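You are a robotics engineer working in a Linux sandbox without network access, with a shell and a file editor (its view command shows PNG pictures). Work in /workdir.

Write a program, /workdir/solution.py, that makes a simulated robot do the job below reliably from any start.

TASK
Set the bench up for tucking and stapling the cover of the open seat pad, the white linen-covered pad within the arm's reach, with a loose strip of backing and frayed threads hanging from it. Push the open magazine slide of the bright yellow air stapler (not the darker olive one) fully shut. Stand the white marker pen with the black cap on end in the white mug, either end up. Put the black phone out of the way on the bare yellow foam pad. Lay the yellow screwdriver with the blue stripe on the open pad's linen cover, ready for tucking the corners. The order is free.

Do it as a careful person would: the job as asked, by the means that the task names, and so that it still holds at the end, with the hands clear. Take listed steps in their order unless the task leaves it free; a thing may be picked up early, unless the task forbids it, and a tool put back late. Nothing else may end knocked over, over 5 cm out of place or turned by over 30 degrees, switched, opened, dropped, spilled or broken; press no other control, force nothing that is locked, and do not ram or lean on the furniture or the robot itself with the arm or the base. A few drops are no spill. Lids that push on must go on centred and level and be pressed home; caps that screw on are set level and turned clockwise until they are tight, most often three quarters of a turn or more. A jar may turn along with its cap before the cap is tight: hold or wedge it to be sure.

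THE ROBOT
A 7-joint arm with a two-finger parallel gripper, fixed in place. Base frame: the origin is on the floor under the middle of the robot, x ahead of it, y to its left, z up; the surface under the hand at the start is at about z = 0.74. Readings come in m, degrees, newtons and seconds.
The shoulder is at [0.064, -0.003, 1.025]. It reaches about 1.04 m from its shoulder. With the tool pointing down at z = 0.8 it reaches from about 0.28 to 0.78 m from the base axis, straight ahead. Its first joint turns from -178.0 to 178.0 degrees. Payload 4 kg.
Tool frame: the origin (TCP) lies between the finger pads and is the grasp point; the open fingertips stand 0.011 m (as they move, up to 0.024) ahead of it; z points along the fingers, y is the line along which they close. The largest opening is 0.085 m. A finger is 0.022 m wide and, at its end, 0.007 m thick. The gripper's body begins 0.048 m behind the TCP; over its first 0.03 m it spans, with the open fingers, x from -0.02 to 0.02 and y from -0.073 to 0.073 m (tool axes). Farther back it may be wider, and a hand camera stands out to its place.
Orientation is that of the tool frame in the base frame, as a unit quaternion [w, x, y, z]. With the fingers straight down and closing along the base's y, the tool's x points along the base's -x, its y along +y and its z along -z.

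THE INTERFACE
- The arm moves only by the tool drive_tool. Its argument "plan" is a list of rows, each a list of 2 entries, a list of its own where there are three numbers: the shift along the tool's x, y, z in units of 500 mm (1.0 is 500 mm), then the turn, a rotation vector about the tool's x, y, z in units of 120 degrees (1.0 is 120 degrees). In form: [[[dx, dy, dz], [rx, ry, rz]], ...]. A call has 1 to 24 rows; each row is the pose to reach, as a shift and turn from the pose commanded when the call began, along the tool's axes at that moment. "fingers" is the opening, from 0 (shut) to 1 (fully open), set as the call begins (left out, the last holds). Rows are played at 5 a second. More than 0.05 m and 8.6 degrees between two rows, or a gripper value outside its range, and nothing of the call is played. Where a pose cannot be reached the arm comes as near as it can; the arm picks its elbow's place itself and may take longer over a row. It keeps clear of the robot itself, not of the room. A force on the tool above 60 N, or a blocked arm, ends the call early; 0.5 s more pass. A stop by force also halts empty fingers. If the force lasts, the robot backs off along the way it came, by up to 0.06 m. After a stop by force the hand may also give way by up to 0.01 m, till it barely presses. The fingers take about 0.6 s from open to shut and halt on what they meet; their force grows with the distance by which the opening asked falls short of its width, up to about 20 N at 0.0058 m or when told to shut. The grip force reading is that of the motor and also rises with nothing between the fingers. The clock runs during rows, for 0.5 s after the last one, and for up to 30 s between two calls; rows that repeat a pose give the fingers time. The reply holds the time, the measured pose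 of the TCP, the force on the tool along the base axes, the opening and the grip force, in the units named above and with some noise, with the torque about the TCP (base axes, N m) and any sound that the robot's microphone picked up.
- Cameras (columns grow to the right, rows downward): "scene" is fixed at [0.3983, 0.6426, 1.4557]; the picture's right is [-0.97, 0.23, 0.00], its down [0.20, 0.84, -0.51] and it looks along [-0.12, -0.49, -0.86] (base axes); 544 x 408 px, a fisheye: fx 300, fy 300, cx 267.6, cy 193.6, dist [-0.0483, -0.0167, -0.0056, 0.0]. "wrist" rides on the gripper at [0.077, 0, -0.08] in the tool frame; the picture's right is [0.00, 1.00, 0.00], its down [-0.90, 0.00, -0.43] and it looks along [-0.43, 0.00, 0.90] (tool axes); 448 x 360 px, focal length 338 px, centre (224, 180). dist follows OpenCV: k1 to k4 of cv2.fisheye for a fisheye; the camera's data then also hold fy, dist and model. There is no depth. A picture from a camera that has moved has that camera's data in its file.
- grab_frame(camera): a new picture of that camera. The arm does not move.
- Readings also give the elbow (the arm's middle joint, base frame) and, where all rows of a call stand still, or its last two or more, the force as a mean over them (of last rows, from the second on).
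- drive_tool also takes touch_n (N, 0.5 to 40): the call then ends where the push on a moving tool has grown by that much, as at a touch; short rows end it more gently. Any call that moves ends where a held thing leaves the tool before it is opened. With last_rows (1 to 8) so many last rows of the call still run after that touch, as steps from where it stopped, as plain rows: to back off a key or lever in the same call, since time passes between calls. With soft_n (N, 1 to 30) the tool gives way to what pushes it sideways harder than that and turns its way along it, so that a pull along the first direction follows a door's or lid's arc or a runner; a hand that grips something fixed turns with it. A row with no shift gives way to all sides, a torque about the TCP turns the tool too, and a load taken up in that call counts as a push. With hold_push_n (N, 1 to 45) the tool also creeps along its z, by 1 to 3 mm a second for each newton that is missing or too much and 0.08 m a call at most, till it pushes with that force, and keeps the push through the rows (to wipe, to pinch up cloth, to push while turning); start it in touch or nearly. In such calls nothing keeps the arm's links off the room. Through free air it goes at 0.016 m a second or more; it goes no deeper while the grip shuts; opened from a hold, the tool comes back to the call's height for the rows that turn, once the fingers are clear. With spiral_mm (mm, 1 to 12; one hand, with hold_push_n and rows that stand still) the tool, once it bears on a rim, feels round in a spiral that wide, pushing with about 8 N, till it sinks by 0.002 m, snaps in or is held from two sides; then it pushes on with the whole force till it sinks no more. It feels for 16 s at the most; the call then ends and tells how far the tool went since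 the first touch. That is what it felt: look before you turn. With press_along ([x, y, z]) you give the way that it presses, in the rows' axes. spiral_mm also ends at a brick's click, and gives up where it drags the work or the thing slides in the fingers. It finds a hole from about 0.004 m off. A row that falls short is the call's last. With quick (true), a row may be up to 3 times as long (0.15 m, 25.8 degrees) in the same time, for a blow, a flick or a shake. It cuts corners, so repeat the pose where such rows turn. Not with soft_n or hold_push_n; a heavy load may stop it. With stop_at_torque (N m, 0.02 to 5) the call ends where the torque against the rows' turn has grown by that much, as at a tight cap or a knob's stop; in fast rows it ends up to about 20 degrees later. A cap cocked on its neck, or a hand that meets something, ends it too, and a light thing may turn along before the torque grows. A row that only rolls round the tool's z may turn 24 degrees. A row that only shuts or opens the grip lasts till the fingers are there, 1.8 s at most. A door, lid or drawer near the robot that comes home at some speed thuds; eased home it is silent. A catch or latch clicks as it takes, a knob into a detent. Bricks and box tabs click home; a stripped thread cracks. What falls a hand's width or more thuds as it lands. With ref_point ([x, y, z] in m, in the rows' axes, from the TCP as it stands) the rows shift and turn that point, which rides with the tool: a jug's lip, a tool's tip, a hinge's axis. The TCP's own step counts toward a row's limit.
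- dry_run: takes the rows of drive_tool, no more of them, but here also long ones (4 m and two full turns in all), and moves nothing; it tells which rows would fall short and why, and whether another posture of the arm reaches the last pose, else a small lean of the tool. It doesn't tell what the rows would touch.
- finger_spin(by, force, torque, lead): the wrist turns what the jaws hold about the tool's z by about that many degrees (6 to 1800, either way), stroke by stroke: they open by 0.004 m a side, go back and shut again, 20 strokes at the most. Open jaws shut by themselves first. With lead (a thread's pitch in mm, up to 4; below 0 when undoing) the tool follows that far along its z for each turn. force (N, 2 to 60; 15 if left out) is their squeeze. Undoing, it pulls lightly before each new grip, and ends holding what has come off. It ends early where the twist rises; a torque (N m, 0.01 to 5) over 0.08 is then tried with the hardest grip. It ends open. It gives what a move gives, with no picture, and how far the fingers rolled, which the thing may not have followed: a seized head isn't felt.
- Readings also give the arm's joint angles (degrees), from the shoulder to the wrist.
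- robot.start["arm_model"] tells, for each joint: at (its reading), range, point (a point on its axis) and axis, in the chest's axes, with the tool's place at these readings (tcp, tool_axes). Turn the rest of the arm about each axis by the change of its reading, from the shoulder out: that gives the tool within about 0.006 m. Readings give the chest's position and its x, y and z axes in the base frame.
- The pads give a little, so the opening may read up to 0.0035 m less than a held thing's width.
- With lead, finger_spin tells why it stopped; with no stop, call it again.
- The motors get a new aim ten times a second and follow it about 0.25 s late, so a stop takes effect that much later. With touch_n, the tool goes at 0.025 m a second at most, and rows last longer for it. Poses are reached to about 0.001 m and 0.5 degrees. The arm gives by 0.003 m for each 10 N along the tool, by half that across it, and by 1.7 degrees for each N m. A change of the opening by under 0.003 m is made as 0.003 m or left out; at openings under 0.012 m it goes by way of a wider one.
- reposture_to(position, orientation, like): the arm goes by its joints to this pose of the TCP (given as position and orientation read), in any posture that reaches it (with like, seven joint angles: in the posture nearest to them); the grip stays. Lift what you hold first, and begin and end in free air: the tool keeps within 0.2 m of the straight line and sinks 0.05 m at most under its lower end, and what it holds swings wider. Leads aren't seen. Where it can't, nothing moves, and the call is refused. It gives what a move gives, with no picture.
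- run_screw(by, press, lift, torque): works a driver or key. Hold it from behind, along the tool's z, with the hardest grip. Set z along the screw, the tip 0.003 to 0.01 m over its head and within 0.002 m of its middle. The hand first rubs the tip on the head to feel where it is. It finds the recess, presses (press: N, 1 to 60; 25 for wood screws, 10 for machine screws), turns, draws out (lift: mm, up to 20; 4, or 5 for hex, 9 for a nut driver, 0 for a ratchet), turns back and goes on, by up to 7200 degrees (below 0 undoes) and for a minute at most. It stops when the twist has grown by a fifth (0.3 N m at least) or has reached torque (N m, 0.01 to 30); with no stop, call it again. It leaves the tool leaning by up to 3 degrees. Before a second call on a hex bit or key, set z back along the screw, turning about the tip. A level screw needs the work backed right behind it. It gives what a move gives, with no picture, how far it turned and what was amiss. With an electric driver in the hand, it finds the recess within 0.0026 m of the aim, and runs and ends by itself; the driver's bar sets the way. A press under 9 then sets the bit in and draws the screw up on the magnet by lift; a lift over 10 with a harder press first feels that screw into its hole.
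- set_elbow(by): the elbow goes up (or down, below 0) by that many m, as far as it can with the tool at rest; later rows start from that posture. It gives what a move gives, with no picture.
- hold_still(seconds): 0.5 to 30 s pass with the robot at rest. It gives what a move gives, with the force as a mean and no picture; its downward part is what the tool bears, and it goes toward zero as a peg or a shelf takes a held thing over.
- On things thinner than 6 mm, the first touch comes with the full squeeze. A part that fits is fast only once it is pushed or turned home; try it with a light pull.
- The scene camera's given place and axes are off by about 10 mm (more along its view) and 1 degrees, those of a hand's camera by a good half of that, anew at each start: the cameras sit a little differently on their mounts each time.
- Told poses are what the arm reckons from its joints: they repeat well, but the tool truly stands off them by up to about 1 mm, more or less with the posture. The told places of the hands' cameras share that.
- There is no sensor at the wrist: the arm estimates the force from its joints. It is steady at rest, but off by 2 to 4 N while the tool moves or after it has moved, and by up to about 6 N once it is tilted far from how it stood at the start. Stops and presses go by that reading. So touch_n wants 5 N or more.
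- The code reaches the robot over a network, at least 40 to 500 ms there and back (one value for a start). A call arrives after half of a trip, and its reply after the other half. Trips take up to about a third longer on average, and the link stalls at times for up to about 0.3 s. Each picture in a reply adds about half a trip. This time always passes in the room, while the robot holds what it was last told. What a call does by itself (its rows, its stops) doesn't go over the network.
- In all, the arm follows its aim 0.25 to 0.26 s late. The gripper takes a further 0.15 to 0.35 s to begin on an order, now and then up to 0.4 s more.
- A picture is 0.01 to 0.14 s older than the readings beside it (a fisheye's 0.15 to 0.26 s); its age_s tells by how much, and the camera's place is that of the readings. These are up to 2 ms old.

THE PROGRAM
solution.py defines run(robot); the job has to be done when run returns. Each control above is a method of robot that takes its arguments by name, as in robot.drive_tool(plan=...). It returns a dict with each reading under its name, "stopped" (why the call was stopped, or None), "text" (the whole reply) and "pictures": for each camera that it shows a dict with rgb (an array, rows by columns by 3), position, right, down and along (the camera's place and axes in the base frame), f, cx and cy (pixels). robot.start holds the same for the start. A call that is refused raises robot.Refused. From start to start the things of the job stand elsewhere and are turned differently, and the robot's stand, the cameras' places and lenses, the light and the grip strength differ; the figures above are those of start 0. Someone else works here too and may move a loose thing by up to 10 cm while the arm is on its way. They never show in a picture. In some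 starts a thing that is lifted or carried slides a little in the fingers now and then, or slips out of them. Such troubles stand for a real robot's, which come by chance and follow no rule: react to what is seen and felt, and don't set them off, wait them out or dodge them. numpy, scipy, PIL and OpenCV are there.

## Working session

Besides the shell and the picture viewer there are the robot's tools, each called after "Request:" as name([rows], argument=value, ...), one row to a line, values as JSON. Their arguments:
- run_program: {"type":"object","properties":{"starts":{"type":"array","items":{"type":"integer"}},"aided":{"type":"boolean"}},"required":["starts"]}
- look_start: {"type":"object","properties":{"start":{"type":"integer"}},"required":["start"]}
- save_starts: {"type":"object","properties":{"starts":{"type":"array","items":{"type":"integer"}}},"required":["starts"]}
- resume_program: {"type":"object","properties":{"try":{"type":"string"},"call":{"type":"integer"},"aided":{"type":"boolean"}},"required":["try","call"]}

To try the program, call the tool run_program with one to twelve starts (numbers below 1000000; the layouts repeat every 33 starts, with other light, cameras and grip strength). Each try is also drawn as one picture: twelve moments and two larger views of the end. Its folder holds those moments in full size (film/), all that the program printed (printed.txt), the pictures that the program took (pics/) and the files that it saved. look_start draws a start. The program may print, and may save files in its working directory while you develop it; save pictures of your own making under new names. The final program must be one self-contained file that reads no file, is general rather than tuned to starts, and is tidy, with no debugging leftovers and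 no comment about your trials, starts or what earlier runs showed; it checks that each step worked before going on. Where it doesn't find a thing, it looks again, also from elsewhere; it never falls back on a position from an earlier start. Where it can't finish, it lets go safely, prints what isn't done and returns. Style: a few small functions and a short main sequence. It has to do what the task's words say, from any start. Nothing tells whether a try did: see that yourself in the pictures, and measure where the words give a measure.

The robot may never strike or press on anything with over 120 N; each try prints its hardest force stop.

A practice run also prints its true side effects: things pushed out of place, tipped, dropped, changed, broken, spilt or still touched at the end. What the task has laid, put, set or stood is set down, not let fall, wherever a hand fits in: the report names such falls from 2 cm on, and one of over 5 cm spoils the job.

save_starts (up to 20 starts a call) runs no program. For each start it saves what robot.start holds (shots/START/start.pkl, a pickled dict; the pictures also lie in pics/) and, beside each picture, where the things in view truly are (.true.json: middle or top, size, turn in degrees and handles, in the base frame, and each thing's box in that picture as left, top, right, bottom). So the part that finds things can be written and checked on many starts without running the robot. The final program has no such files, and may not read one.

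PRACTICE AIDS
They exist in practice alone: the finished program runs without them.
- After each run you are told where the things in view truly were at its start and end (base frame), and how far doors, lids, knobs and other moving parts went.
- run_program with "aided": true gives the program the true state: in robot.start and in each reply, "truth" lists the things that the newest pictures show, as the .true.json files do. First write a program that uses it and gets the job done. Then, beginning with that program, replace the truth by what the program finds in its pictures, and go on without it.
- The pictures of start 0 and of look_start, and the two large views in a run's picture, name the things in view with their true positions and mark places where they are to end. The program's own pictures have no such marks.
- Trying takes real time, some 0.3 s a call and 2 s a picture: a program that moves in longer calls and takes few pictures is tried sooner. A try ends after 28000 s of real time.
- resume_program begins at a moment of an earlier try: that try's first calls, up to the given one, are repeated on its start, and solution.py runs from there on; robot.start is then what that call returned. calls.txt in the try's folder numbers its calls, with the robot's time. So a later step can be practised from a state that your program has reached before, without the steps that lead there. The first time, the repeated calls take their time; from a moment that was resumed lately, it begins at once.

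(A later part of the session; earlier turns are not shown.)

View /workdir/viz/a.png

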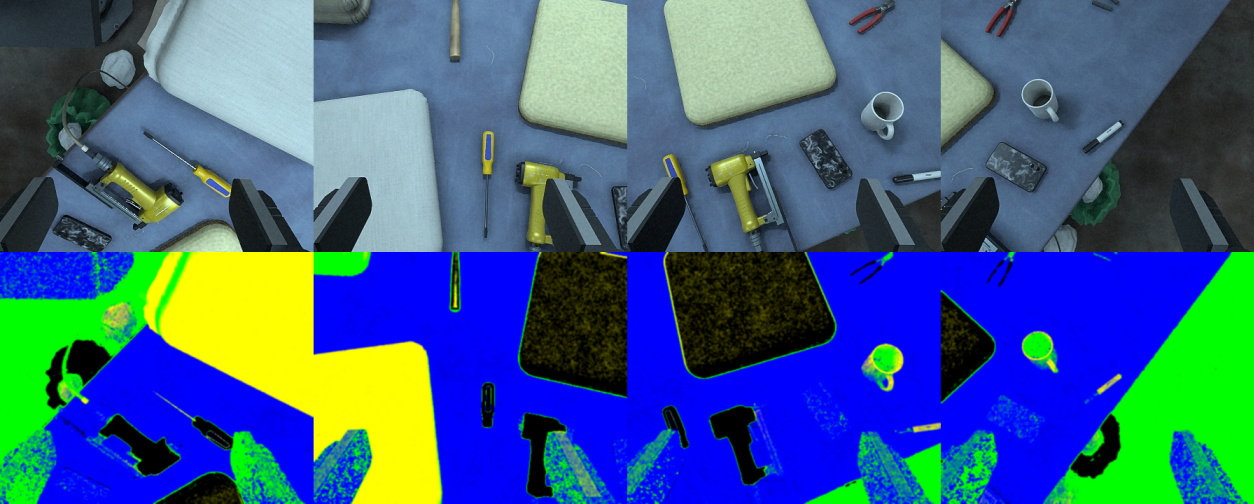

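```bash
cd /workdir; md5sum solution.py; wc -l solution.py src/*; cat src/30_see.py
```

```text
9d404d48aa7bbb1956ba41248bce925a  solution.py
  1405 solution.py
   232 src/10_head.py
   226 src/20_arm.py
   316 src/30_see.py
   233 src/40_plan.py
   152 src/45_track.py
   266 src/50_jobs.py
    19 src/aided.py
    87 src/aided_jobs.py
    54 src/dev.py
     8 src/dev_tail.py
  2998 total

# ---------------------------------------------------------------- seeing

# What the things look like, as coloured rounded blocks that are painted in this order.
Part = namedtuple("Part", "colour u v half_u half_v radius low high round", defaults=(False,))
LOOKS = {
    "stapler": [Part("yellow", -0.0115, 0.0175, 0.0665, 0.0185, 0.008, 0.005, 0.039, True),
                Part("neutral", -0.118, 0.017, 0.031, 0.009, 0.002, 0.013, 0.031, True),
                Part("neutral", 0.090, -0.061, 0.008, 0.020, 0.001, 0.018, 0.030),
                Part("neutral", -0.0675, -0.031, 0.010, 0.012, 0.001, 0.022, 0.030),
                Part("light", -0.004, -0.0505, 0.086, 0.008, 0.001, 0.033, 0.034),
                Part("yellow", 0.080, 0.022, 0.030, 0.043, 0.008, 0.014, 0.030),
                Part("bright", 0.0, 0.019, 0.070, 0.008, 0.004, 0.037, 0.038),
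                Part("bright", 0.083, 0.022, 0.014, 0.036, 0.004, 0.040, 0.041)],
    "mug": [Part("neutral", 0.0, 0.0, 0.039, 0.039, 0.039, 0.0, 0.095),
            Part("neutral", 0.056, 0.0, 0.020, 0.006, 0.003, 0.045, 0.075),
            Part("white", 0.0, 0.0, 0.039, 0.039, 0.039, 0.094, 0.095),
            Part("neutral", 0.0, 0.0, 0.034, 0.034, 0.034, 0.094, 0.095)],
    "phone": [Part("grey", 0.0, 0.0, 0.076, 0.040, 0.012, 0.002, 0.009)],
    "marker": [Part("white", -0.020, 0.0, 0.0395, 0.0084, 0.001, 0.0, 0.0168, True),
               Part("black", 0.0435, 0.0, 0.024, 0.009, 0.001, 0.0, 0.018, True),
               Part("black", -0.0635, 0.0, 0.004, 0.008, 0.001, 0.0, 0.0168, True)],
    "screwdriver": [Part("yellow", -0.088, 0.0, 0.044, 0.0145, 0.005, 0.0, 0.029, True),
                    Part("yellow", -0.031, 0.0, 0.014, 0.011, 0.003, 0.004, 0.026, True),
                    Part("neutral", 0.060, 0.0, 0.070, 0.003, 0.001, 0.010, 0.016, True),
                    Part("blue", -0.088, 0.0, 0.034, 0.007, 0.003, 0.028, 0.029)],
    "foam": [Part("foam", 0.0, 0.0, 0.226, 0.226, 0.050, 0.020, 0.045)],
    "linen": [Part("white", 0.0, 0.0, 0.226, 0.226, 0.040, 0.020, 0.045)],
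}
SYMMETRY = {"phone": 2, "foam": 4, "linen": 4}
FLAT, SIDEWAYS, LEANING = ("u", "v", "yaw"), ("v", "yaw"), ("u", "v", "yaw", "z", "pitch", "roll")
Match = namedtuple("Match", "quality seen spot")


def ramp(values, zero, one):
    return np.clip((values - zero) / (one - zero), 0, 1)


def bench_colour(rgb, colour):
    """The colour of the blue-grey bench, drawn from the pixels of about the last estimate's hue."""
    pixels = rgb[::3, ::3].reshape(-1, 3) + 4.0
    hues = np.log(pixels[:, [0, 2]] / pixels[:, 1:2])
    for _ in range(3):
        bench = (np.abs(hues - np.log(colour[[0, 2]] / colour[1])) < (0.08, 0.05)).all(axis=1) & (pixels[:, 1] > 50)
        if bench.mean() > 0.08:
            colour = np.median(pixels[bench], axis=0)
    return colour


def colour_maps(rgb, bench):
    """How much each pixel belongs to each colour class, judged against the bench's colour."""
    tone = np.log((cv2.GaussianBlur(rgb.astype(np.float32), (0, 0), 0.8) + 4) / np.float32(bench))
    light, red, blue = tone[..., 1], tone[..., 0] - tone[..., 1], tone[..., 2] - tone[..., 1]
    neutral = ramp(blue, -0.03, -0.10) * ramp(blue, -0.34, -0.27) * ramp(red, 0.21, 0.14)
    yellow = ramp(blue, -0.45, -0.70) * ramp(red, 0.0, 0.08) * ramp(red, 0.55, 0.45)
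    stripe = ramp(blue, 0.10, 0.35)
    maps = {"bench": ramp(blue, -0.10, -0.04) * (1 - stripe), "neutral": neutral,
            "white": neutral * ramp(light, 0.05, 0.35), "light": neutral * ramp(light, -0.5, -0.1),
            "grey": neutral * ramp(light, 0.5, 0.3), "black": neutral * ramp(light, -0.1, -0.5),
            "bright": yellow * ramp(light, 0.05, 0.3), "yellow": np.maximum(yellow, stripe),
            "blue": np.maximum(stripe, 0.25 * yellow),
            "foam": ramp(blue, -0.27, -0.34) * ramp(blue, -0.75, -0.6) * ramp(light, -0.2, 0.1)}
    return {colour: cv2.GaussianBlur(share, (0, 0), 0.8) for colour, share in maps.items()}


def part_points(part):
    """Points in the thing's own frame whose convex hull is the part."""
    angles = (np.arange(24) + 0.5) * np.pi / 12
    u = np.sign(np.cos(angles)) * (part.half_u - part.radius) + part.radius * np.cos(angles)
    v = np.sign(np.sin(angles)) * (part.half_v - part.radius) + part.radius * np.sin(angles)
    around = np.linspace(0, np.pi, 7)
    levels = zip((1 + np.cos(around)) / 2, np.sin(around)) if part.round else ((0, 1), (1, 1))
    return np.vstack([np.c_[part.u + u, part.v + v * width, np.full(24, part.low + (part.high - part.low) * up)]
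                      for up, width in levels])


def flat_template(parts, yaw, steps):
    """A kernel for each part of a thing seen from above; the first also counts against its colour all round."""
    u, v = Spot(0, 0, yaw).own(Spot(0, 0, 0).at(*np.meshgrid(steps, steps)))
    distances, cell = np.array([block_distance(u, v, part[1:6]) for part in parts]), steps[1] - steps[0]
    masks = np.float32(ramp(distances, cell / 2, -cell / 2))
    masks[:-1] *= np.cumprod(1 - masks[:0:-1], axis=0)[::-1]
    weights = np.sqrt(masks.sum(axis=(1, 2)) + 1e-6)
    kernels = masks / weights[:, None, None] / weights.sum()
    ring = np.abs(distances.min(axis=0) - 2 * cell) < cell
    kernels[0] -= 0.7 * ring / ring.sum()
    return kernels


PART_POINTS = {name: [part_points(part) for part in parts] for name, parts in LOOKS.items()}


class View:
    """A picture from the hand's camera, with its colour classes and the camera's corrected pose."""

    def __init__(self, picture, hand, opening, bench, mount):
        self.rgb, self.focal = picture["rgb"], picture["f"]
        self.centre = np.array([picture["cx"], picture["cy"]]) - 0.5
        axes = np.array([picture["right"], picture["down"], picture["along"]], float).T
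        self.told = Pose(np.array(picture["position"], float), axes)
        self.remount(mount)
        self.maps = colour_maps(self.rgb, bench)
        self.free = np.ones(self.rgb.shape[:2], np.uint8)
        for corners in finger_boxes(opening, 0.005):
            self.fill(self.free, self.project(hand.to_base(corners)), 0)

    def remount(self, mount):
        self.camera = Pose(self.told.to_base(mount[:3]), self.told.R @ turn(mount[3:], 1))

    def project(self, points):
        local = self.camera.to_tool(points)
        return self.centre + self.focal * local[..., :2] / np.maximum(local[..., 2:], 0.01)

    def on_plane(self, pixels, height):
        rays = np.c_[(pixels - self.centre) / self.focal, np.ones(len(pixels))] @ self.camera.R.T
        return self.camera.p + rays * (height - self.camera.p[2]) / rays[:, 2:]

    def sample(self, image, points):
        """The image's values where a grid of points appears, and 0 outside it."""
        return cv2.remap(image, self.project(points).astype(np.float32), None, cv2.INTER_LINEAR)

    @staticmethod
    def fill(image, pixels, value):
        cv2.fillConvexPoly(image, cv2.convexHull(np.rint(16 * pixels).astype(np.int32)), value, shift=4)

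    def unexplained(self, things):
        """The pixels that are covered neither by the fingers nor by these things."""
        free = self.free.copy()
        for name, spot in things.items():
            for points in PART_POINTS.get(name, ()):
                self.fill(free, self.project(spot.pose.to_base(points)), 0)
        return cv2.erode(free, np.ones((3, 3), np.uint8))

    def shares_seen(self, name, spot, free):
        """How much of each part lies in the free part of the picture."""
        free = np.float32(free)
        return np.array([self.sample(free, spot.pose.to_base(points)[None]).mean() for points in PART_POINTS[name]])

    def compare(self, name, spot, free, ring_colours=()):
        """For each part, and each colour sought in a ring round them: the pixels seen and their colour's sum."""
        pose, parts = spot.pose, LOOKS[name]
        outlines = [self.project(pose.to_base(points)) for points in PART_POINTS[name]]
        wanted = [(index + 1, part.colour) for index, part in enumerate(parts)] + [(255, c) for c in ring_colours]
        result, pixels = np.zeros((len(wanted), 2)), np.vstack(outlines)
        reach = np.clip(0.006 * self.focal / np.linalg.norm(pose.p - self.camera.p), 3, 12) + 2
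        low = np.maximum(pixels.min(axis=0) - reach, 0).astype(int)
        high = np.minimum(pixels.max(axis=0) + reach, free.shape[::-1]).astype(int)
        if (high <= low).any():
            return result
        window = np.s_[low[1]:high[1], low[0]:high[0]]
        labels = np.zeros(free[window].shape, np.uint8)
        for index, outline in enumerate(outlines):
            self.fill(labels, outline - low, index + 1)
        if ring_colours:
            distance = cv2.distanceTransform(np.uint8(labels == 0), cv2.DIST_L2, 3)
            labels[(distance > 2) & (distance < reach)] = 255
        for row, (label, colour) in zip(result, wanted):
            mask = free[window] & (labels == label)
            row[:] = cv2.countNonZero(mask) * np.array([1, cv2.mean(self.maps[colour][window], mask)[0]])
        return result


class Search:
    """Looks for one thing in some views, leaving out what other things cover."""

    def __init__(self, name, views, things):
        others = {other: spot for other, spot in things.items() if other not in (name,) + PADS}
        self.name, self.things = name, things
        self.views = [(view, view.unexplained(others)) for view in views]

    def narrowed(self, spot):
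        """The same search in the one view that shows the spot best."""
        def merit(view, free):
            return view.shares_seen(self.name, spot, free).mean() - np.linalg.norm(view.camera.p - spot.at()) / 2
        return Search(self.name, [max(self.views, key=lambda pair: merit(*pair))[0]], self.things)

    def judge(self, spot):
        """How well the parts show their colours and stand out from the ground, and how much of them is seen."""
        parts, pad = LOOKS[self.name], supporting_pad(spot, self.things)
        ring = (parts[0].colour, "bench") + ((LOOKS[pad][0].colour,) if pad else ())
        count, total = sum(view.compare(self.name, spot, free, ring) for view, free in self.views).T
        seen = np.max([view.shares_seen(self.name, spot, free) for view, free in self.views], axis=0)
        shares, (spill, *ground) = np.split(total / np.maximum(count, 1), [len(parts)])
        inside = np.exp(np.average(np.log(0.1 + 0.9 * shares), weights=np.sqrt(count[:len(parts)]) + 1e-6))
        around = (1 - spill) * (1 if self.name in PADS else 0.4 + 0.6 * min(sum(ground), 1))
        return Match(inside * around, min(seen[0], seen.mean()), spot)

    def overlap(self, spot):
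        """Grows as the parts cover their colours and the thing's main colour keeps out of the ring round them."""
        if not BENCH_Z - 0.01 < spot.z < PAD_Z + 0.02 or np.hypot(spot.pitch, spot.roll) > rad(50):
            return -1e9
        own = LOOKS[self.name][0].colour
        count, total = sum(view.compare(self.name, spot, free, (own,)) for view, free in self.views).T
        return (total - 0.5 * count)[:-1].sum() - 0.7 * total[-1]

    def fit(self, spot, freedoms=FLAT, steps=(0.006, 0.002)):
        """Moves the thing, in the ways left free, until its parts cover their colours best."""
        lever = max(abs(part.u) + part.half_u for part in LOOKS[self.name])
        scales = np.array([1 if freedom in ("u", "v", "z") else 1 / lever for freedom in freedoms])
        simplex = np.vstack([np.zeros(len(freedoms)), np.eye(len(freedoms))])
        for step in steps:
            def moved(change, start=spot):
                return start.nudged(**dict(zip(freedoms, change * scales)))
            best = minimize(lambda change: -self.overlap(moved(change)), simplex[0], method="Nelder-Mead",
                            options=dict(initial_simplex=step * simplex, xatol=step / 12, fatol=np.inf))
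            spot = moved(best.x)
            if self.name == "mug" and step == steps[0]:
                spot = max((spot._replace(yaw=yaw) for yaw in rad(np.arange(0, 360, 10))), key=self.overlap)
        return self.judge(spot)

    def top_view(self, colour, points):
        """The share of a colour over a grid of points, as seen from above."""
        total = sum(view.sample(view.maps[colour] * free, points) for view, free in self.views)
        seen = sum(view.sample(np.float32(free), points) for view, free in self.views)
        return (total + 0.25 * np.maximum(1 - seen, 0)) / np.maximum(seen, 1)

    def guesses(self, area, radius):
        """Places within a radius of the area's middle where a flat template fits, ranked by fit and by the ground."""
        parts = LOOKS[self.name]
        size = max(np.hypot(abs(part.u) + part.half_u, abs(part.v) + part.half_v) for part in parts)
        cell = max(0.004, size / 30)
        steps, near = (np.arange(-int(r / cell), int(r / cell) + 1) * cell for r in (radius + size, size + 3 * cell))
        grid = Spot(area.x, area.y, 0.0, area.z).at(*np.meshgrid(steps, steps))
        layers = [self.top_view(part.colour, grid + (part.low + part.high) / 2 * UP) for part in parts]
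        best, yaws = np.full(grid.shape[:2], -1.0), np.zeros(grid.shape[:2])
        for yaw in rad(np.arange(0, 360 // SYMMETRY.get(self.name, 1), 10)):
            score = sum(cv2.filter2D(layer, -1, kernel, borderType=cv2.BORDER_CONSTANT)
                        for layer, kernel in zip(layers, flat_template(parts, yaw, near)))
            yaws[score > best], best = yaw, np.maximum(best, score)
        best[np.hypot(*np.meshgrid(steps, steps)) > radius] = -1
        peaks = np.argwhere((best == ndimage.maximum_filter(best, 11)) & (best > 0.25))
        if self.name not in PADS and area.z < PAD_Z:
            best *= 0.2 + ramp(cv2.blur(self.top_view("bench", grid), (len(near), len(near))), 0.1, 0.4)
        peaks = sorted(peaks, key=lambda peak: -best[tuple(peak)])
        return [Spot(*grid[i, j, :2], yaws[i, j], area.z) for i, j in peaks]


def candidates(name, views, things, area, radius):
    """Fits of the thing within a radius of the area's middle, on the bench or on a pad, the best first."""
    search = Search(name, views, things)
    guesses = search.guesses(Spot(area.x, area.y, 0.0), radius)
    if name in PADS:
        return sorted((search.fit(guess) for guess in guesses[:6]), reverse=True)
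    guesses = [guess for guess in guesses if not pad_under(guess, things)][:6 if radius < 0.5 else 30]
    for pad in PADS:
        if name in GOALS and pad in things and things[pad].distance(area) < radius + 0.3:
            on_top = search.guesses(things[pad]._replace(z=PAD_Z), 0.3)[:2]
            guesses += [guess for guess in on_top if pad_under(guess, things)]
    return sorted((search.narrowed(guess).fit(guess) for guess in guesses), reverse=True)


def leaning_fit(name, views, things):
    """The best fit of a thing that may lean on something; it is taken to lie flat if that fits as well."""
    search, seen = Search(name, views, things), things[name]
    freedoms = LEANING if name == "phone" else LEANING[:-1]
    seeds = [Spot(seen.x, seen.y, seen.yaw + flip, BENCH_Z + height, pitch, roll)
             for flip in rad([0, 180] if name == "marker" else [0]) for height in (0.015, 0.04)
             for pitch in rad([-12, 12]) for roll in rad([-12, 12] if "roll" in freedoms else [0])]
    rough = max((search.fit(seed, freedoms, (0.012, 0.006)).spot for seed in seeds + [seen]), key=search.overlap)
    leaning = search.fit(rough, freedoms, (0.008, 0.004, 0.002))
    flat = search.fit(Spot(*leaning.spot[:3], PAD_Z if pad_under(leaning.spot, things, -0.06) else BENCH_Z))
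    debug_leaning(name, leaning, flat)  # DEV
    return flat if flat.quality > 0.9 * leaning.quality and leaning.spot.z < flat.spot.z + 0.006 else leaning


def slide_gap(view, stapler):
    """How far the magazine slide stands open: where the bench first shows in the line of its bar."""
    gaps = np.arange(-0.008, SLIDE_TRAVEL, 0.0005)
    line = stapler.at(SLIDE_SHUT_U - gaps[:, None], SLIDE_V + np.linspace(-0.016, -0.004, 9), 0.028)
    bench = view.sample(view.maps["bench"], line).min(axis=1)
    clear = np.lib.stride_tricks.sliding_window_view(bench, 24).min(axis=1) > 0.6
    return gaps[clear.argmax()] if clear.any() else SLIDE_TRAVEL


def mug_has_gone(view, mug):
    """Whether a view from beside the mug shows that it has left its spot; one that misses its mouth cannot tell."""
    sight = view.camera.p - mug.at(height=MUG_HEIGHT)
    if sight[2] < 0.2 * np.linalg.norm(sight) or view.shares_seen("mug", mug, view.free)[-1] < 0.5:
        return False
    count, total = view.compare("mug", mug, view.free)[[0, -1]].sum(axis=0)
    debug("MUG AT", total / count, Search("mug", [view], {}).fit(mug).spot.distance(mug))  # DEV
    return total < 0.85 * count or Search("mug", [view], {}).fit(mug).spot.distance(mug) > 0.011


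def marker_stands(views, mug):
    """Whether slanting views agree on a place well above the mug's rim where the marker's black end shows."""
    grid, darkest = np.meshgrid(*[np.linspace(-0.055, 0.055, 45)] * 2), 0.0
    for height in np.linspace(0.124, 0.144, 6):
        black = [view.sample(view.maps["black"] * view.free, mug.at(*grid, height)) for view in views]
        darkest = max(darkest, cv2.blur(np.min(black, axis=0), (4, 4)).max())
    debug("STANDS", darkest)  # DEV
    return darkest > 0.7


def fit_mount(name, views, spots, things, mount):
    """The camera's offset from its told pose that makes its sightings of one thing agree, and the misfit left."""
    for _ in range(3):
        spots = [Search(name, [view], things).fit(spot).spot for view, spot in zip(views, spots)]
        pixels = [view.project(spot.at((0.0, 0.03), 0, 0.005)) for view, spot in zip(views, spots)]

        def sightings(offset):
            for view, pair in zip(views, pixels):
                view.remount(offset)
                middle, ahead = view.on_plane(pair, spots[0].z + 0.005)
                yield Spot(*middle[:2], np.arctan2(*(ahead - middle)[1::-1]), spots[0].z)

        def misfit(offset):
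            table = np.array(list(sightings(offset)))[:, :3]
            table[:, 2] = wrap(2 * (table[:, 2] - table[0, 2])) / 2
            return np.r_[((table - table.mean(axis=0)) / (0.0007, 0.0007, rad(0.35))).ravel(),
                         offset / (0.005, 0.005, 0.008, 0.012, 0.012, 0.012)]

        mount = least_squares(misfit, mount, x_scale=0.01).x
        spots = list(sightings(mount))
    debug("mount", (mount * ([1000] * 3 + [57.3] * 3)).round(2), misfit(mount).round(1))  # DEV
    return mount, np.abs(misfit(mount)[:-6]).max()
```

```bash
cd /workdir; cat src/45_track.py; cat dev/replay.py; cat dev/surveyeval.py
```

```text
# ---------------------------------------------------------------- keeping track

LEAST_QUALITY = {"foam": 0.45, "linen": 0.4, "stapler": 0.33, "mug": 0.5, "phone": 0.52, "marker": 0.48,
                 "screwdriver": 0.48}
LOOK_DISTANCE = {"foam": 0.68, "linen": 0.68, "stapler": 0.40, "mug": 0.38, "phone": 0.33, "marker": 0.33,
                 "screwdriver": 0.36}
SURVEY_POSES = ((0.5, 1.27, 42), (0.45, 1.2, 45), (0.45, 1.12, 48))  # reach, height, tilt in degrees
CALIBRATION_LOOKS = ((0.23, -90, -15, (0, -0.1)), (0.42, -45, 0, (-0.38, -0.2)), (0.23, 0, 25, (0, 0)),
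                     (0.42, 45, 0, (0.38, -0.2)), (0.23, 90, -15, (0, -0.1)))  # distance, roll, slant, aim


class Bench:
    """Where the things on the bench are, kept up to date from the pictures of the hand's camera."""

    def __init__(self, robot):
        self.robot, self.arm = robot, Arm(robot)
        self.model = self.arm.model
        self.things, self.finished, self.dropped, self.latched = {}, set(), set(), False
        self.mount, self.colour, self.surveys = np.zeros(6), np.array([105.0, 115.0, 135.0]), 0

    def view_of(self, reply):
        picture = reply["pictures"]["wrist"]
        self.colour = bench_colour(picture["rgb"], self.colour)
        debug_shot(sys._getframe(2).f_code.co_name + "/" + sys._getframe(3).f_code.co_name, reply, self)  # DEV
        return View(picture, self.arm.pose, self.arm.opening, self.colour, self.mount)

    def look(self):
        self.arm.reading = self.arm.call(self.robot.hold_still, seconds=0.5)
        return self.view_of(self.arm.call(self.robot.grab_frame, camera="wrist"))

    def look_at(self, target, distance, roll=0, slant=0, aim=(0.0, -0.1)):
        if not self.arm.visit(look_poses(self.model, target, distance, self.things, roll, slant, aim)):
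            raise Trouble("there is no pose to look from")
        return self.look()

    def sight(self, name, views, least_seen=0.35):
        """Notes where the views show a thing, near its last place if it has one, and tells if they do."""
        known, least = self.things.get(name), LEAST_QUALITY[name] * (0.7 if name in self.dropped else 1)
        if known:
            stay = Search(name, views, self.things).narrowed(known).fit(known)
            matches = candidates(name, views, self.things, known, 0.18) + [stay._replace(quality=1.1 * stay.quality)]
        else:
            reach = 1.15 if name in PADS else 0.98
            matches = candidates(name, views, self.things, Spot(*self.model.shoulder[:2], 0), reach)
        debug_sight(self, name, matches, least_seen)  # DEV
        best = max((match for match in matches if match.seen > 0.3), default=None)
        if best and known and best.spot.distance(known) < 0.015:
            least *= 0.8
        if best is None or best.seen < least_seen or best.quality < least:
            return False
        folds = SYMMETRY.get(name, 1)
        yaw = known.yaw + wrap(folds * (best.spot.yaw - known.yaw)) / folds if known else best.spot.yaw
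        self.things[name] = best.spot._replace(yaw=yaw)
        return True

    def follow_others(self, view, target):
        """Corrects the places of things other than the target that have moved or are in full view."""
        for name in LEAST_QUALITY:
            if name in self.things and name != target and name not in PADS and name not in self.dropped:
                fits = Search(name, [view], self.things).judge(self.things[name]).quality > LEAST_QUALITY[name]
                self.sight(name, [view], 0.85 if fits else 0.5)

    def still_there(self, name):
        """Looks from close by whether a thing lies at its spot, which is corrected sideways and in its heading."""
        view, before = self.look(), self.things[name]
        self.follow_others(view, name)
        here = Search(name, [view], self.things).fit(before, SIDEWAYS)
        rivals = [match.quality for match in candidates(name, [view], self.things, before, 0.18) if match.seen > 0.3]
        debug_sight(self, name, [here], 0); debug("    rivals", np.round(rivals, 2))  # DEV
        if here.quality < max([0.6 * LEAST_QUALITY[name]] + [0.8 * quality for quality in rivals]):
            self.sight(name, [view])
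            return False
        self.things[name] = here.spot
        return here.spot.distance(before) < 0.01 and abs(here.spot.yaw - before.yaw) < rad(7)

    def survey(self):
        """Sweeps the camera over the whole bench, from other poses each time, and finds the things not yet known."""
        views = [] if self.surveys else [self.view_of(self.robot.start)]
        for azimuth in rad(np.arange(85, -75, -31) - 16 * self.surveys % 31):
            options = SURVEY_POSES[int(azimuth > 1.2 or self.surveys % 2):]
            if self.arm.visit(Pose(np.r_[self.model.shoulder[:2], height] + reach * heading(azimuth),
                                   tool_axes(azimuth, rad(tilt))) for reach, height, tilt in options):
                views.append(self.look())
        self.surveys += 1
        for name in LEAST_QUALITY:
            if views and name not in self.things:
                self.sight(name, views)
        return views

    def locate(self, name):
        """Looks at a thing from above and returns that view; if it is not there, from farther, then all round."""
        for _ in range(2):
            for extra, roll in ((0.0, 0), (0.14, 45), (0.14, -45)):
                if name in self.things:
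                    centre = self.things[name].at(-0.05 if name == "stapler" else 0)
                    with suppress(Trouble):
                        view = self.look_at(centre, LOOK_DISTANCE[name] + extra, roll)
                        if self.sight(name, [view]):
                            self.follow_others(view, name)
                            return view
            self.things.pop(name, None)
            self.survey()
        raise Trouble(f"the {name} was not found")

    def look_round(self, target, distance, angles):
        """Views of a target from those of the sides (roll and slant) that can be reached, two at least."""
        views = []
        for roll, slant in angles:
            with suppress(Trouble):
                views.append(self.look_at(target, distance, roll, slant))
        if len(views) < 2:
            raise Trouble("there are too few poses to look from")
        return views

    def study(self, name):
        """Looks from several sides at a thing that was dropped, as it may have come to lean on something."""
        views = self.look_round(self.things[name].at(), LOOK_DISTANCE[name] - 0.05, ((-75, 28), (0, 30), (75, 28)))
        match = leaning_fit(name, views, self.things)
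        if match.quality < 0.7 * LEAST_QUALITY[name]:
            raise Trouble(f"it is not clear how the {name} lies")
        self.things[name] = match.spot

    def calibrate(self, earlier_views):
        """Finds how the camera sits on its mount by looking at the phone from several sides."""
        least_misfit = 10
        for _ in range(3):
            self.locate("phone")
            sightings = []
            for distance, roll, slant, aim in CALIBRATION_LOOKS:
                with suppress(Trouble):
                    view = self.look_at(self.things["phone"].at(), distance, roll, slant, aim)
                    if self.sight("phone", [view], 0.7):
                        sightings.append((view, self.things["phone"]))
            if len(sightings) > 3:
                mount, misfit = fit_mount("phone", *zip(*sightings), self.things, self.mount)
                if misfit < least_misfit:
                    self.mount, least_misfit = mount, misfit
            if least_misfit < 4:
                break
        for view in earlier_views:
            view.remount(self.mount)
        for name in [name for name in self.things if name != "phone"]:
            self.sight(name, earlier_views)

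    def take_stock(self):
        """Finds all things before the hand goes down among them; the mug, which tips easily, gets a close look."""
        views = []
        while self.surveys < 3 and len(self.things) < len(LEAST_QUALITY):
            views += self.survey()
        self.calibrate(views)
        self.locate("mug")
import sys,json,glob,cv2,numpy as np,importlib.util
def load(path='/workdir/dev/final.py'):
    spec=importlib.util.spec_from_file_location('s',path); s=importlib.util.module_from_spec(spec); spec.loader.exec_module(s); return s
def view(s,run,i,colour,opening=0.085):
    d=json.load(open(f'/workdir/runs/{run}/pics/{i:03d}_wrist.json')); d['rgb']=cv2.imread(f'/workdir/runs/{run}/pics/{i:03d}_wrist.png')[:,:,::-1].copy()
    axes=np.array([d['right'],d['down'],d['along']]).T
    R=axes@s.CAMERA_AXES.T; hand=s.Pose(np.array(d['position'])-R@s.CAMERA_PLACE,R)
    c=s.bench_colour(d['rgb'],colour)
    return s.View(d,hand,opening,c,np.zeros(6)),c
import sys,pickle,time,os; os.environ['OMP_NUM_THREADS']='1'; sys.path.insert(0,'/workdir/dev')
from replay import *
from multiprocessing import Pool
cv2.setNumThreads(1)
s=load(sys.argv[1]); sets,T=pickle.load(open('/workdir/dev/surveys.pkl','rb'))
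jit=float(sys.argv[2]) if len(sys.argv)>2 else 0
def one(n):
    col=np.array([105.,115,135]); vs=[]; rng=np.random.default_rng(n); mount=jit*rng.normal(size=6)*(0.003,0.003,0.004,0.007,0.007,0.007)
    for pic,pose,o in sets[n]:
        col=s.bench_colour(pic['rgb'],col); vs.append(s.View(pic,s.Pose(*pose),o,col,mount))
    b=s.Bench.__new__(s.Bench); b.things={}; b.dropped=set()
    class M: shoulder=np.array([0.064,0,1.025])
    b.model=M; out=[]; t=time.process_time()
    for name in s.LEAST_QUALITY:
        ok=b.sight(name,vs); tr=T.get(n%33,{}).get(name)
        if not ok: out.append(name+' MISSED')
        elif tr and s.Spot(*tr).distance(b.things[name])>0.045: out.append(name+' WRONG %.3f'%s.Spot(*tr).distance(b.things[name]))
    return n,out,time.process_time()-t
if __name__=='__main__':
    R=Pool(2).map(one,sorted(sets),1)
    for n,o,t in R:
        if o: print(n,o)
    print(len(R),'sets; time',np.mean([r[2] for r in R]).round(1))
```

```bash
cd /workdir; ls; ls shots | tr '\n' ' '; ls runs | tr '\n' ' '; cat src/50_jobs.py
```

```text
dev
pics
runs
shots
solution.py
src
src_v1
src_v2
src_v3
src_v4
start0
viz
0 1 10 11 12 13 14 15 16 17 18 19 2 20 21 22 23 24 25 26 27 28 29 3 30 31 32 4 5 6 7 8 9 002_start1 004_start1 005_start1 006_start20 007_start1 008_start0 008_start1 008_start15 009_start0 009_start15 010_start2 010_start21 010_start33 010_start5 010_start9 011_start0 011_start20 012_start10 012_start11 012_start12 012_start13 012_start14 012_start3 012_start4 012_start6 012_start7 012_start8 013_start10 014_start13 014_start4 015_start4 016_start10 016_start12 016_start13 016_start16 016_start3 016_start8 017_start12 017_start13 017_start17 017_start18 017_start19 017_start22 017_start23 017_start24 018_start34 018_start35 018_start38 018_start39 018_start40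 018_start42 018_start44 018_start47 018_start48 018_start53 018_start54 018_start66 019_start25 019_start26 019_start28 019_start29 019_start35 019_start39 020_start28 020_start30 020_start35 021_start35 022_start35 023_start35 024_start28 025_start25 025_start26 025_start27 025_start28 025_start29 025_start31 025_start32 025_start34 025_start35 025_start39 025_start53 025_start66 026_start12 026_start34 026_start44 026_start67 027_start31 027_start39 027_start53 027_start67 028_start1 028_start67 029_start67 030_start101 030_start104 030_start107 030_start110 030_start113 030_start116 031_start132 031_start133 031_start135 031_start136 031_start138 031_start139 031_start141 031_start142 031_start144 031_start145 031_start147 031_start148 032_start150 032_start151 032_start152 032_start153 032_start154 032_start155 032_start156 032_start157 032_start158 032_start159 032_start160 032_start161 033_start162 033_start163 033_start164 033_start167 033_start170 033_start173 033_start176 033_start179 033_start182 034_start159 034_start176 034_start42 034_start48 035_start1001 035_start1004 035_start1007 035_start1010 035_start1013 035_start1016 035_start1019 035_start1022 035_start1025 035_start1028 035_start1031 035_start1035 036_start1980 036_start1981 036_start1983 036_start1984 036_start1986 036_start1987 036_start1990 036_start1993 036_start1996 036_start1998 036_start2001 036_start2004 
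# ---------------------------------------------------------------- the jobs

class Hold(namedtuple("Hold", "name spot pose joints")):
    """A thing in the hand, with the spot and the arm's pose and posture in which it was taken."""

    def spot_with(self, pose, things):
        """The spot under the thing when the hand is at the pose."""
        (x, y, _), R = pose.carrying(self.spot.pose.seen_from(self.pose))
        spot = Spot(x, y, np.arctan2(R[1, 0], R[0, 0]))
        return spot._replace(z=PAD_Z) if pad_under(spot, things) else spot

    def load(self):
        """Points of the hand and the thing, in the tool's frame."""
        thing = self.pose.to_tool(thing_points(self.name, self.spot, 0.01))
        return np.vstack([hand_points(GRIPS[self.name].width), thing])


def let_go(arm, name):
    """Opens the fingers and draws them back the way they came."""
    arm.holding = False
    arm.set_opening(GRIPS[name].opening + 0.006)
    arm.line(arm.pose.backed(0.03), 0.01)
    arm.line(arm.pose.backed(STAND_OFF - 0.03))


def reach_round(bench, name, grasp):
    """Brings the fingers round a thing in two stages, looking before each whether it still lies there."""
    arm = bench.arm
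    for start, end in ((STAND_OFF, 0.04), (0.04, 0.0)):
        if not bench.still_there(name):
            raise Trouble(f"the {name} has moved")
        pose = grasp_pose(name, bench.things[name], grasp)
        if grasp_room(name, pose, bench.things) < -0.001:
            raise Trouble(f"something lies too near the {name}")
        arm.line(pose.backed(start), fingers=GRIPS[name].opening / FULL_OPENING)
        arm.line(pose.backed(end), 0.005, touch_n=8)
        if arm.pose.gap(pose.backed(end))[0] > 0.005:
            raise Trouble(f"the fingers met something on their way to the {name}")


def make_room(bench, name, view):
    """Sets the fingertips on a thing that lies too near others and slides it into the open."""
    arm, spot = bench.arm, bench.things[name]
    for moved in roomy_spots(bench.model, name, bench.things, view):
        plan = plan_drag(bench.model, name, bench.things, moved)
        if plan:
            debug("DRAG", name, np.round(spot, 3), np.round(moved, 3), show=True)  # DEV
            pose, joints = plan
            arm.travel(pose.shifted(0.06 * UP), joints)
            arm.set_opening(GRIPS[name].width / 2)
            arm.go(pose.shifted(0.012 * UP))
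            if arm.lower_until_touch(0.022):
                down = (-UP @ arm.pose.R).tolist()
                arm.drive([arm.pose] * 5, hold_push_n=12, press_along=down)
                arm.line(arm.pose.shifted(moved.at() - spot.at()), 0.004, hold_push_n=12, press_along=down)
                bench.things[name] = moved
            arm.line(arm.pose.shifted(0.06 * UP))
            return


def pick(bench, name):
    """Finds a thing and grips it so that it can be taken to its goal."""
    arm, view = bench.arm, bench.locate(name)
    if name in bench.dropped:
        bench.study(name)
    plan = plan_move(bench.model, name, bench.things)
    if plan is None:
        make_room(bench, name, view)
        raise Trouble(f"there was no room to grip the {name}")
    arm.travel(grasp_pose(name, bench.things[name], plan.grasp).backed(STAND_OFF), plan.joints)
    try:
        reach_round(bench, name, plan.grasp)
        arm.set_opening(0)
        debug("GRIP", name, arm.opening)  # DEV
        if abs(arm.opening - GRIPS[name].width) > 0.004:
            raise Trouble(f"the fingers did not close on the {name}")
    except Trouble:
        let_go(arm, name)
        raise
    arm.holding = True
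    return Hold(name, bench.things.pop(name), arm.pose, arm.joints)


def carry(bench, hold, end, joints):
    """Takes the held thing to a pose, no higher than it has to be to clear the other things."""
    arm = bench.arm
    floor = BENCH_Z + 0.025 + (MUG_HEIGHT if hold.name == "marker" or "mug" not in bench.things else 0)
    route = carry_route(bench.model, arm.pose, arm.joints, end, joints, hold.load(), bench.things, floor)
    debug_drop(bench, hold, route)  # DEV
    if not arm.can_follow(route):
        debug("CARRY BY JOINTS")  # DEV
        arm.go(arm.pose.shifted(0.03 * UP))
        arm.travel(end, joints, TRAVEL_Z + 0.06)
    elif not arm.drive(route):
        raise Trouble(f"the arm was stopped while carrying the {hold.name}")


def enter_mug(bench, goal):
    """Lowers the marker part way into the mug and checks by a picture that the mug is round it."""
    arm, mug, inside = bench.arm, bench.things["mug"], goal.shifted(0.05 * UP)
    if arm.lower_until_touch(arm.pose.p[2] - inside.p[2]):
        raise Trouble("the marker met the mug's rim")
    arm.line(peering_pose(inside, mug), 0.01)
    view = bench.look()
    arm.line(inside, 0.01)
    if mug_has_gone(view, mug):
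        raise Trouble("the mug has moved")


def deliver(bench, hold):
    """Carries the held thing to its goal and lowers it until it rests there."""
    arm = bench.arm
    debug_shift(bench, hold)  # DEV
    options = deliveries(bench.model, hold.name, hold.pose.seen_from(hold.spot.pose), bench.things, arm.joints)
    if not options:
        raise Trouble(f"the {hold.name} cannot be brought to its place with this grip")
    _, goal, joints = options[0]
    aside = way_out(arm.pose.shifted(0.012 * UP).to_base(hold.load()), bench.things)
    debug("ASIDE", hold.name, aside.round(3)) if aside.any() else None  # DEV
    arm.go(arm.pose.shifted(aside + 0.004 * UP), 0.005)
    arm.go(arm.pose.shifted(0.016 * UP), 0.007)
    carry(bench, hold, over_goal(hold.name, goal), joints)
    if hold.name == "marker":
        enter_mug(bench, goal)
    touched = arm.lower_until_touch(arm.pose.p[2] - goal.p[2] + 0.025)
    debug("TOUCH", hold.name, touched, "%.4f" % (arm.pose.p[2] - goal.p[2]))  # DEV
    lowest = -0.65 * MUG_FLOOR if hold.name == "marker" else -0.025
    if not (touched and lowest < arm.pose.p[2] - goal.p[2] < 0.02):
        raise Trouble(f"the {hold.name} did not come to rest at the height of its place")


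def put_back(bench, hold):
    """Sets the held thing down where it was taken or, failing that, under the hand."""
    with suppress(Trouble):
        carry(bench, hold, hold.pose.shifted(0.04 * UP), hold.joints)
    if bench.arm.holding:
        bench.arm.lower_until_touch(bench.arm.pose.p[2] - BENCH_Z)


def move(bench, name):
    """Takes a thing to its goal and lets go of it there."""
    bench.locate(GOALS[name])
    bench.finished.discard(name)
    hold = pick(bench, name)
    try:
        deliver(bench, hold)
        bench.finished.add(name)
        bench.dropped.discard(name)
    except Trouble:
        bench.dropped.add(name)
        if bench.arm.holding:
            put_back(bench, hold)
        raise
    finally:
        if name == "marker" and name in bench.finished:
            bench.things["standing marker"] = bench.things["mug"]
        else:
            bench.things[name] = hold.spot_with(bench.arm.pose, bench.things)
        let_go(bench.arm, name)


def measure_slide(bench):
    """Looks at the stapler and returns how far its slide stands open."""
    view = bench.locate("stapler")
    gap = slide_gap(view, bench.things["stapler"])
    bench.things["slide"] = slide_spot(bench.things["stapler"], gap)
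    debug("GAP %.4f" % gap, debug_true_gap())  # DEV
    return gap


def push_home(arm, stroke):
    """Pushes along the stroke's last millimetres, to one step past the latch's click; tells if it clicked."""
    clicked = False
    for gap in np.arange(0.008, -0.011, -0.003):
        if not arm.line(stroke(gap), 0.005, touch_n=14) or clicked:
            break
        clicked = arm.heard_click()
    return clicked or arm.heard_click()


def shut_slide(bench):
    """Pushes the slide home with the side of the shut fingers."""
    arm, gap, start = bench.arm, measure_slide(bench), SLIDE_TRAVEL + 0.015
    stapler, plan = bench.things["stapler"], plan_push(bench.model, bench.things, start)
    if plan is None:
        raise Trouble("there is no room to push the slide")
    stroke, joints = plan
    arm.travel(stroke(start).shifted(0.06 * UP), joints)
    arm.set_opening(0)
    try:
        if arm.lower_until_touch(0.06) or not arm.line(stroke(0.06), 0.005, touch_n=8):
            raise Trouble("the fingers met something behind the slide")
        if slide_gap(bench.look(), stapler) < min(gap, 0.05) - 0.02:
            raise Trouble("the stapler has moved")
        bench.latched |= push_home(arm, stroke)
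        bench.finished.add("stapler")
    finally:
        arm.line(arm.pose.shifted(-0.012 * heading(stapler.yaw)), 0.006)
        arm.line(arm.pose.shifted(0.08 * UP))


def marker_is_in_mug(bench):
    """Looks into the mug from two sides, unless the marker is known to lie on the bench."""
    if "marker" in bench.things and "marker" not in bench.dropped:
        return False
    bench.locate("mug")
    mug = bench.things["mug"]
    if not marker_stands(bench.look_round(mug.at(height=MUG_HEIGHT), 0.28, ((-45, 50), (45, 50))), mug):
        return False
    bench.things.pop("marker", None)
    bench.things["standing marker"] = mug
    return True


def is_done(bench, name):
    """Checks one job by a fresh look."""
    if name == "marker":
        return marker_is_in_mug(bench)
    if name not in bench.finished:
        return False
    if name == "stapler":
        return measure_slide(bench) < (0.01 if bench.latched else 0.0)
    bench.locate(GOALS[name])
    pad = bench.things[GOALS[name]]
    bench.locate(name)
    return block_distance(*pad.own(thing_points(name, bench.things[name])), SHAPES[GOALS[name]][0]).max() < 0


Job = namedtuple("Job", "words do")
JOBS = {"stapler": Job("shut the stapler's magazine", shut_slide),
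        "screwdriver": Job("lay the screwdriver on the linen pad", partial(move, name="screwdriver")),
        "phone": Job("put the phone on the foam pad", partial(move, name="phone")),
        "marker": Job("stand the marker in the mug", partial(move, name="marker"))}


def work_on(bench, name, tries=4):
    """Does one job and checks it, trying again after trouble; returns what went wrong, or None."""
    problem = "the check failed"
    for attempt in range(tries + 1):
        try:
            if is_done(bench, name):
                debug("DONE", name)  # DEV
                return None
            if attempt < tries:
                JOBS[name].do(bench)
        except Trouble as trouble:
            problem = str(trouble)
            debug("TROUBLE", name, trouble)  # DEV
            print(f"While trying to {JOBS[name].words}: {problem}.")
    return problem


def run(robot):
    """Finds the things, does the jobs, and goes over them again to see that they still hold."""
    bench = Bench(robot)
    with suppress(Trouble):
        bench.take_stock()
    for repeat in range(3):
        problems = {name: work_on(bench, name) for name in JOBS}
        if repeat and not any(problems.values()):
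            break
    with suppress(Trouble):
        bench.arm.rise()
    for name, problem in problems.items():
        print(f"Not done: {JOBS[name].words} ({problem})." if problem else f"Done: {JOBS[name].words}.")
```

Request:
save_starts(starts=[1987,5001,5002,5003,5004,5005,5006,5007,5008,5009,5010,5011,5012,5013,5014,5015,5016,5017,5018,5019])

```text
shots/1987: start.pkl, pics/000_scene.true.json, pics/000_wrist.true.json
shots/5001: start.pkl, pics/000_scene.true.json, pics/000_wrist.true.json
shots/5002: start.pkl, pics/000_scene.true.json, pics/000_wrist.true.json
shots/5003: start.pkl, pics/000_scene.true.json, pics/000_wrist.true.json
shots/5004: start.pkl, pics/000_scene.true.json, pics/000_wrist.true.json
shots/5005: start.pkl, pics/000_scene.true.json, pics/000_wrist.true.json
shots/5006: start.pkl, pics/000_scene.true.json, pics/000_wrist.true.json
shots/5007: start.pkl, pics/000_scene.true.json, pics/000_wrist.true.json
shots/5008: start.pkl, pics/000_scene.true.json, pics/000_wrist.true.json
shots/5009: start.pkl, pics/000_scene.true.json, pics/000_wrist.true.json
shots/5010: start.pkl, pics/000_scene.true.json, pics/000_wrist.true.json
shots/5011: start.pkl, pics/000_scene.true.json, pics/000_wrist.true.json
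shots/5012: start.pkl, pics/000_scene.true.json, pics/000_wrist.true.json
shots/5013: start.pkl, pics/000_scene.true.json, pics/000_wrist.true.json
shots/5014: start.pkl, pics/000_scene.true.json, pics/000_wrist.true.json
shots/5015: start.pkl, pics/000_scene.true.json, pics/000_wrist.true.json
shots/5016: start.pkl, pics/000_scene.true.json, pics/000_wrist.true.json
shots/5017: start.pkl, pics/000_scene.true.json, pics/000_wrist.true.json
shots/5018: start.pkl, pics/000_scene.true.json, pics/000_wrist.true.json
shots/5019: start.pkl, pics/000_scene.true.json, pics/000_wrist.true.json
```

```bash
cd /workdir; cat > dev/hues.py <<'E'
import sys,glob,json,cv2,numpy as np,re
sys.path.insert(0,'dev')
files={}
for f in glob.glob('runs/*/pics/000_wrist.png')+glob.glob('shots/*/pics/000_wrist.png'):
    n=int(re.search(r'(\d+)/pics',f).group(1)); files[n]=f
print(len(files))
import pickle; pickle.dump(files,open('dev/firstpics.pkl','wb'))
tiles=[]
for n in [1987]+list(range(5001,5020)):
    im=cv2.resize(cv2.imread(files[n]),(280,225),interpolation=cv2.INTER_AREA); cv2.putText(im,str(n),(4,16),0,0.55,(0,0,255),2); tiles.append(im)
cv2.imwrite('viz/a.png',np.vstack([np.hstack(tiles[i:i+5]) for i in range(0,20,5)]))
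E
python3 dev/hues.py; ls runs/036_start1987/pics | head -5; ls runs/036_start1987/pics | wc -l
```

```text
129
000_scene.json
000_scene.png
000_wrist.json
000_wrist.png
004_wrist.json
1316
```

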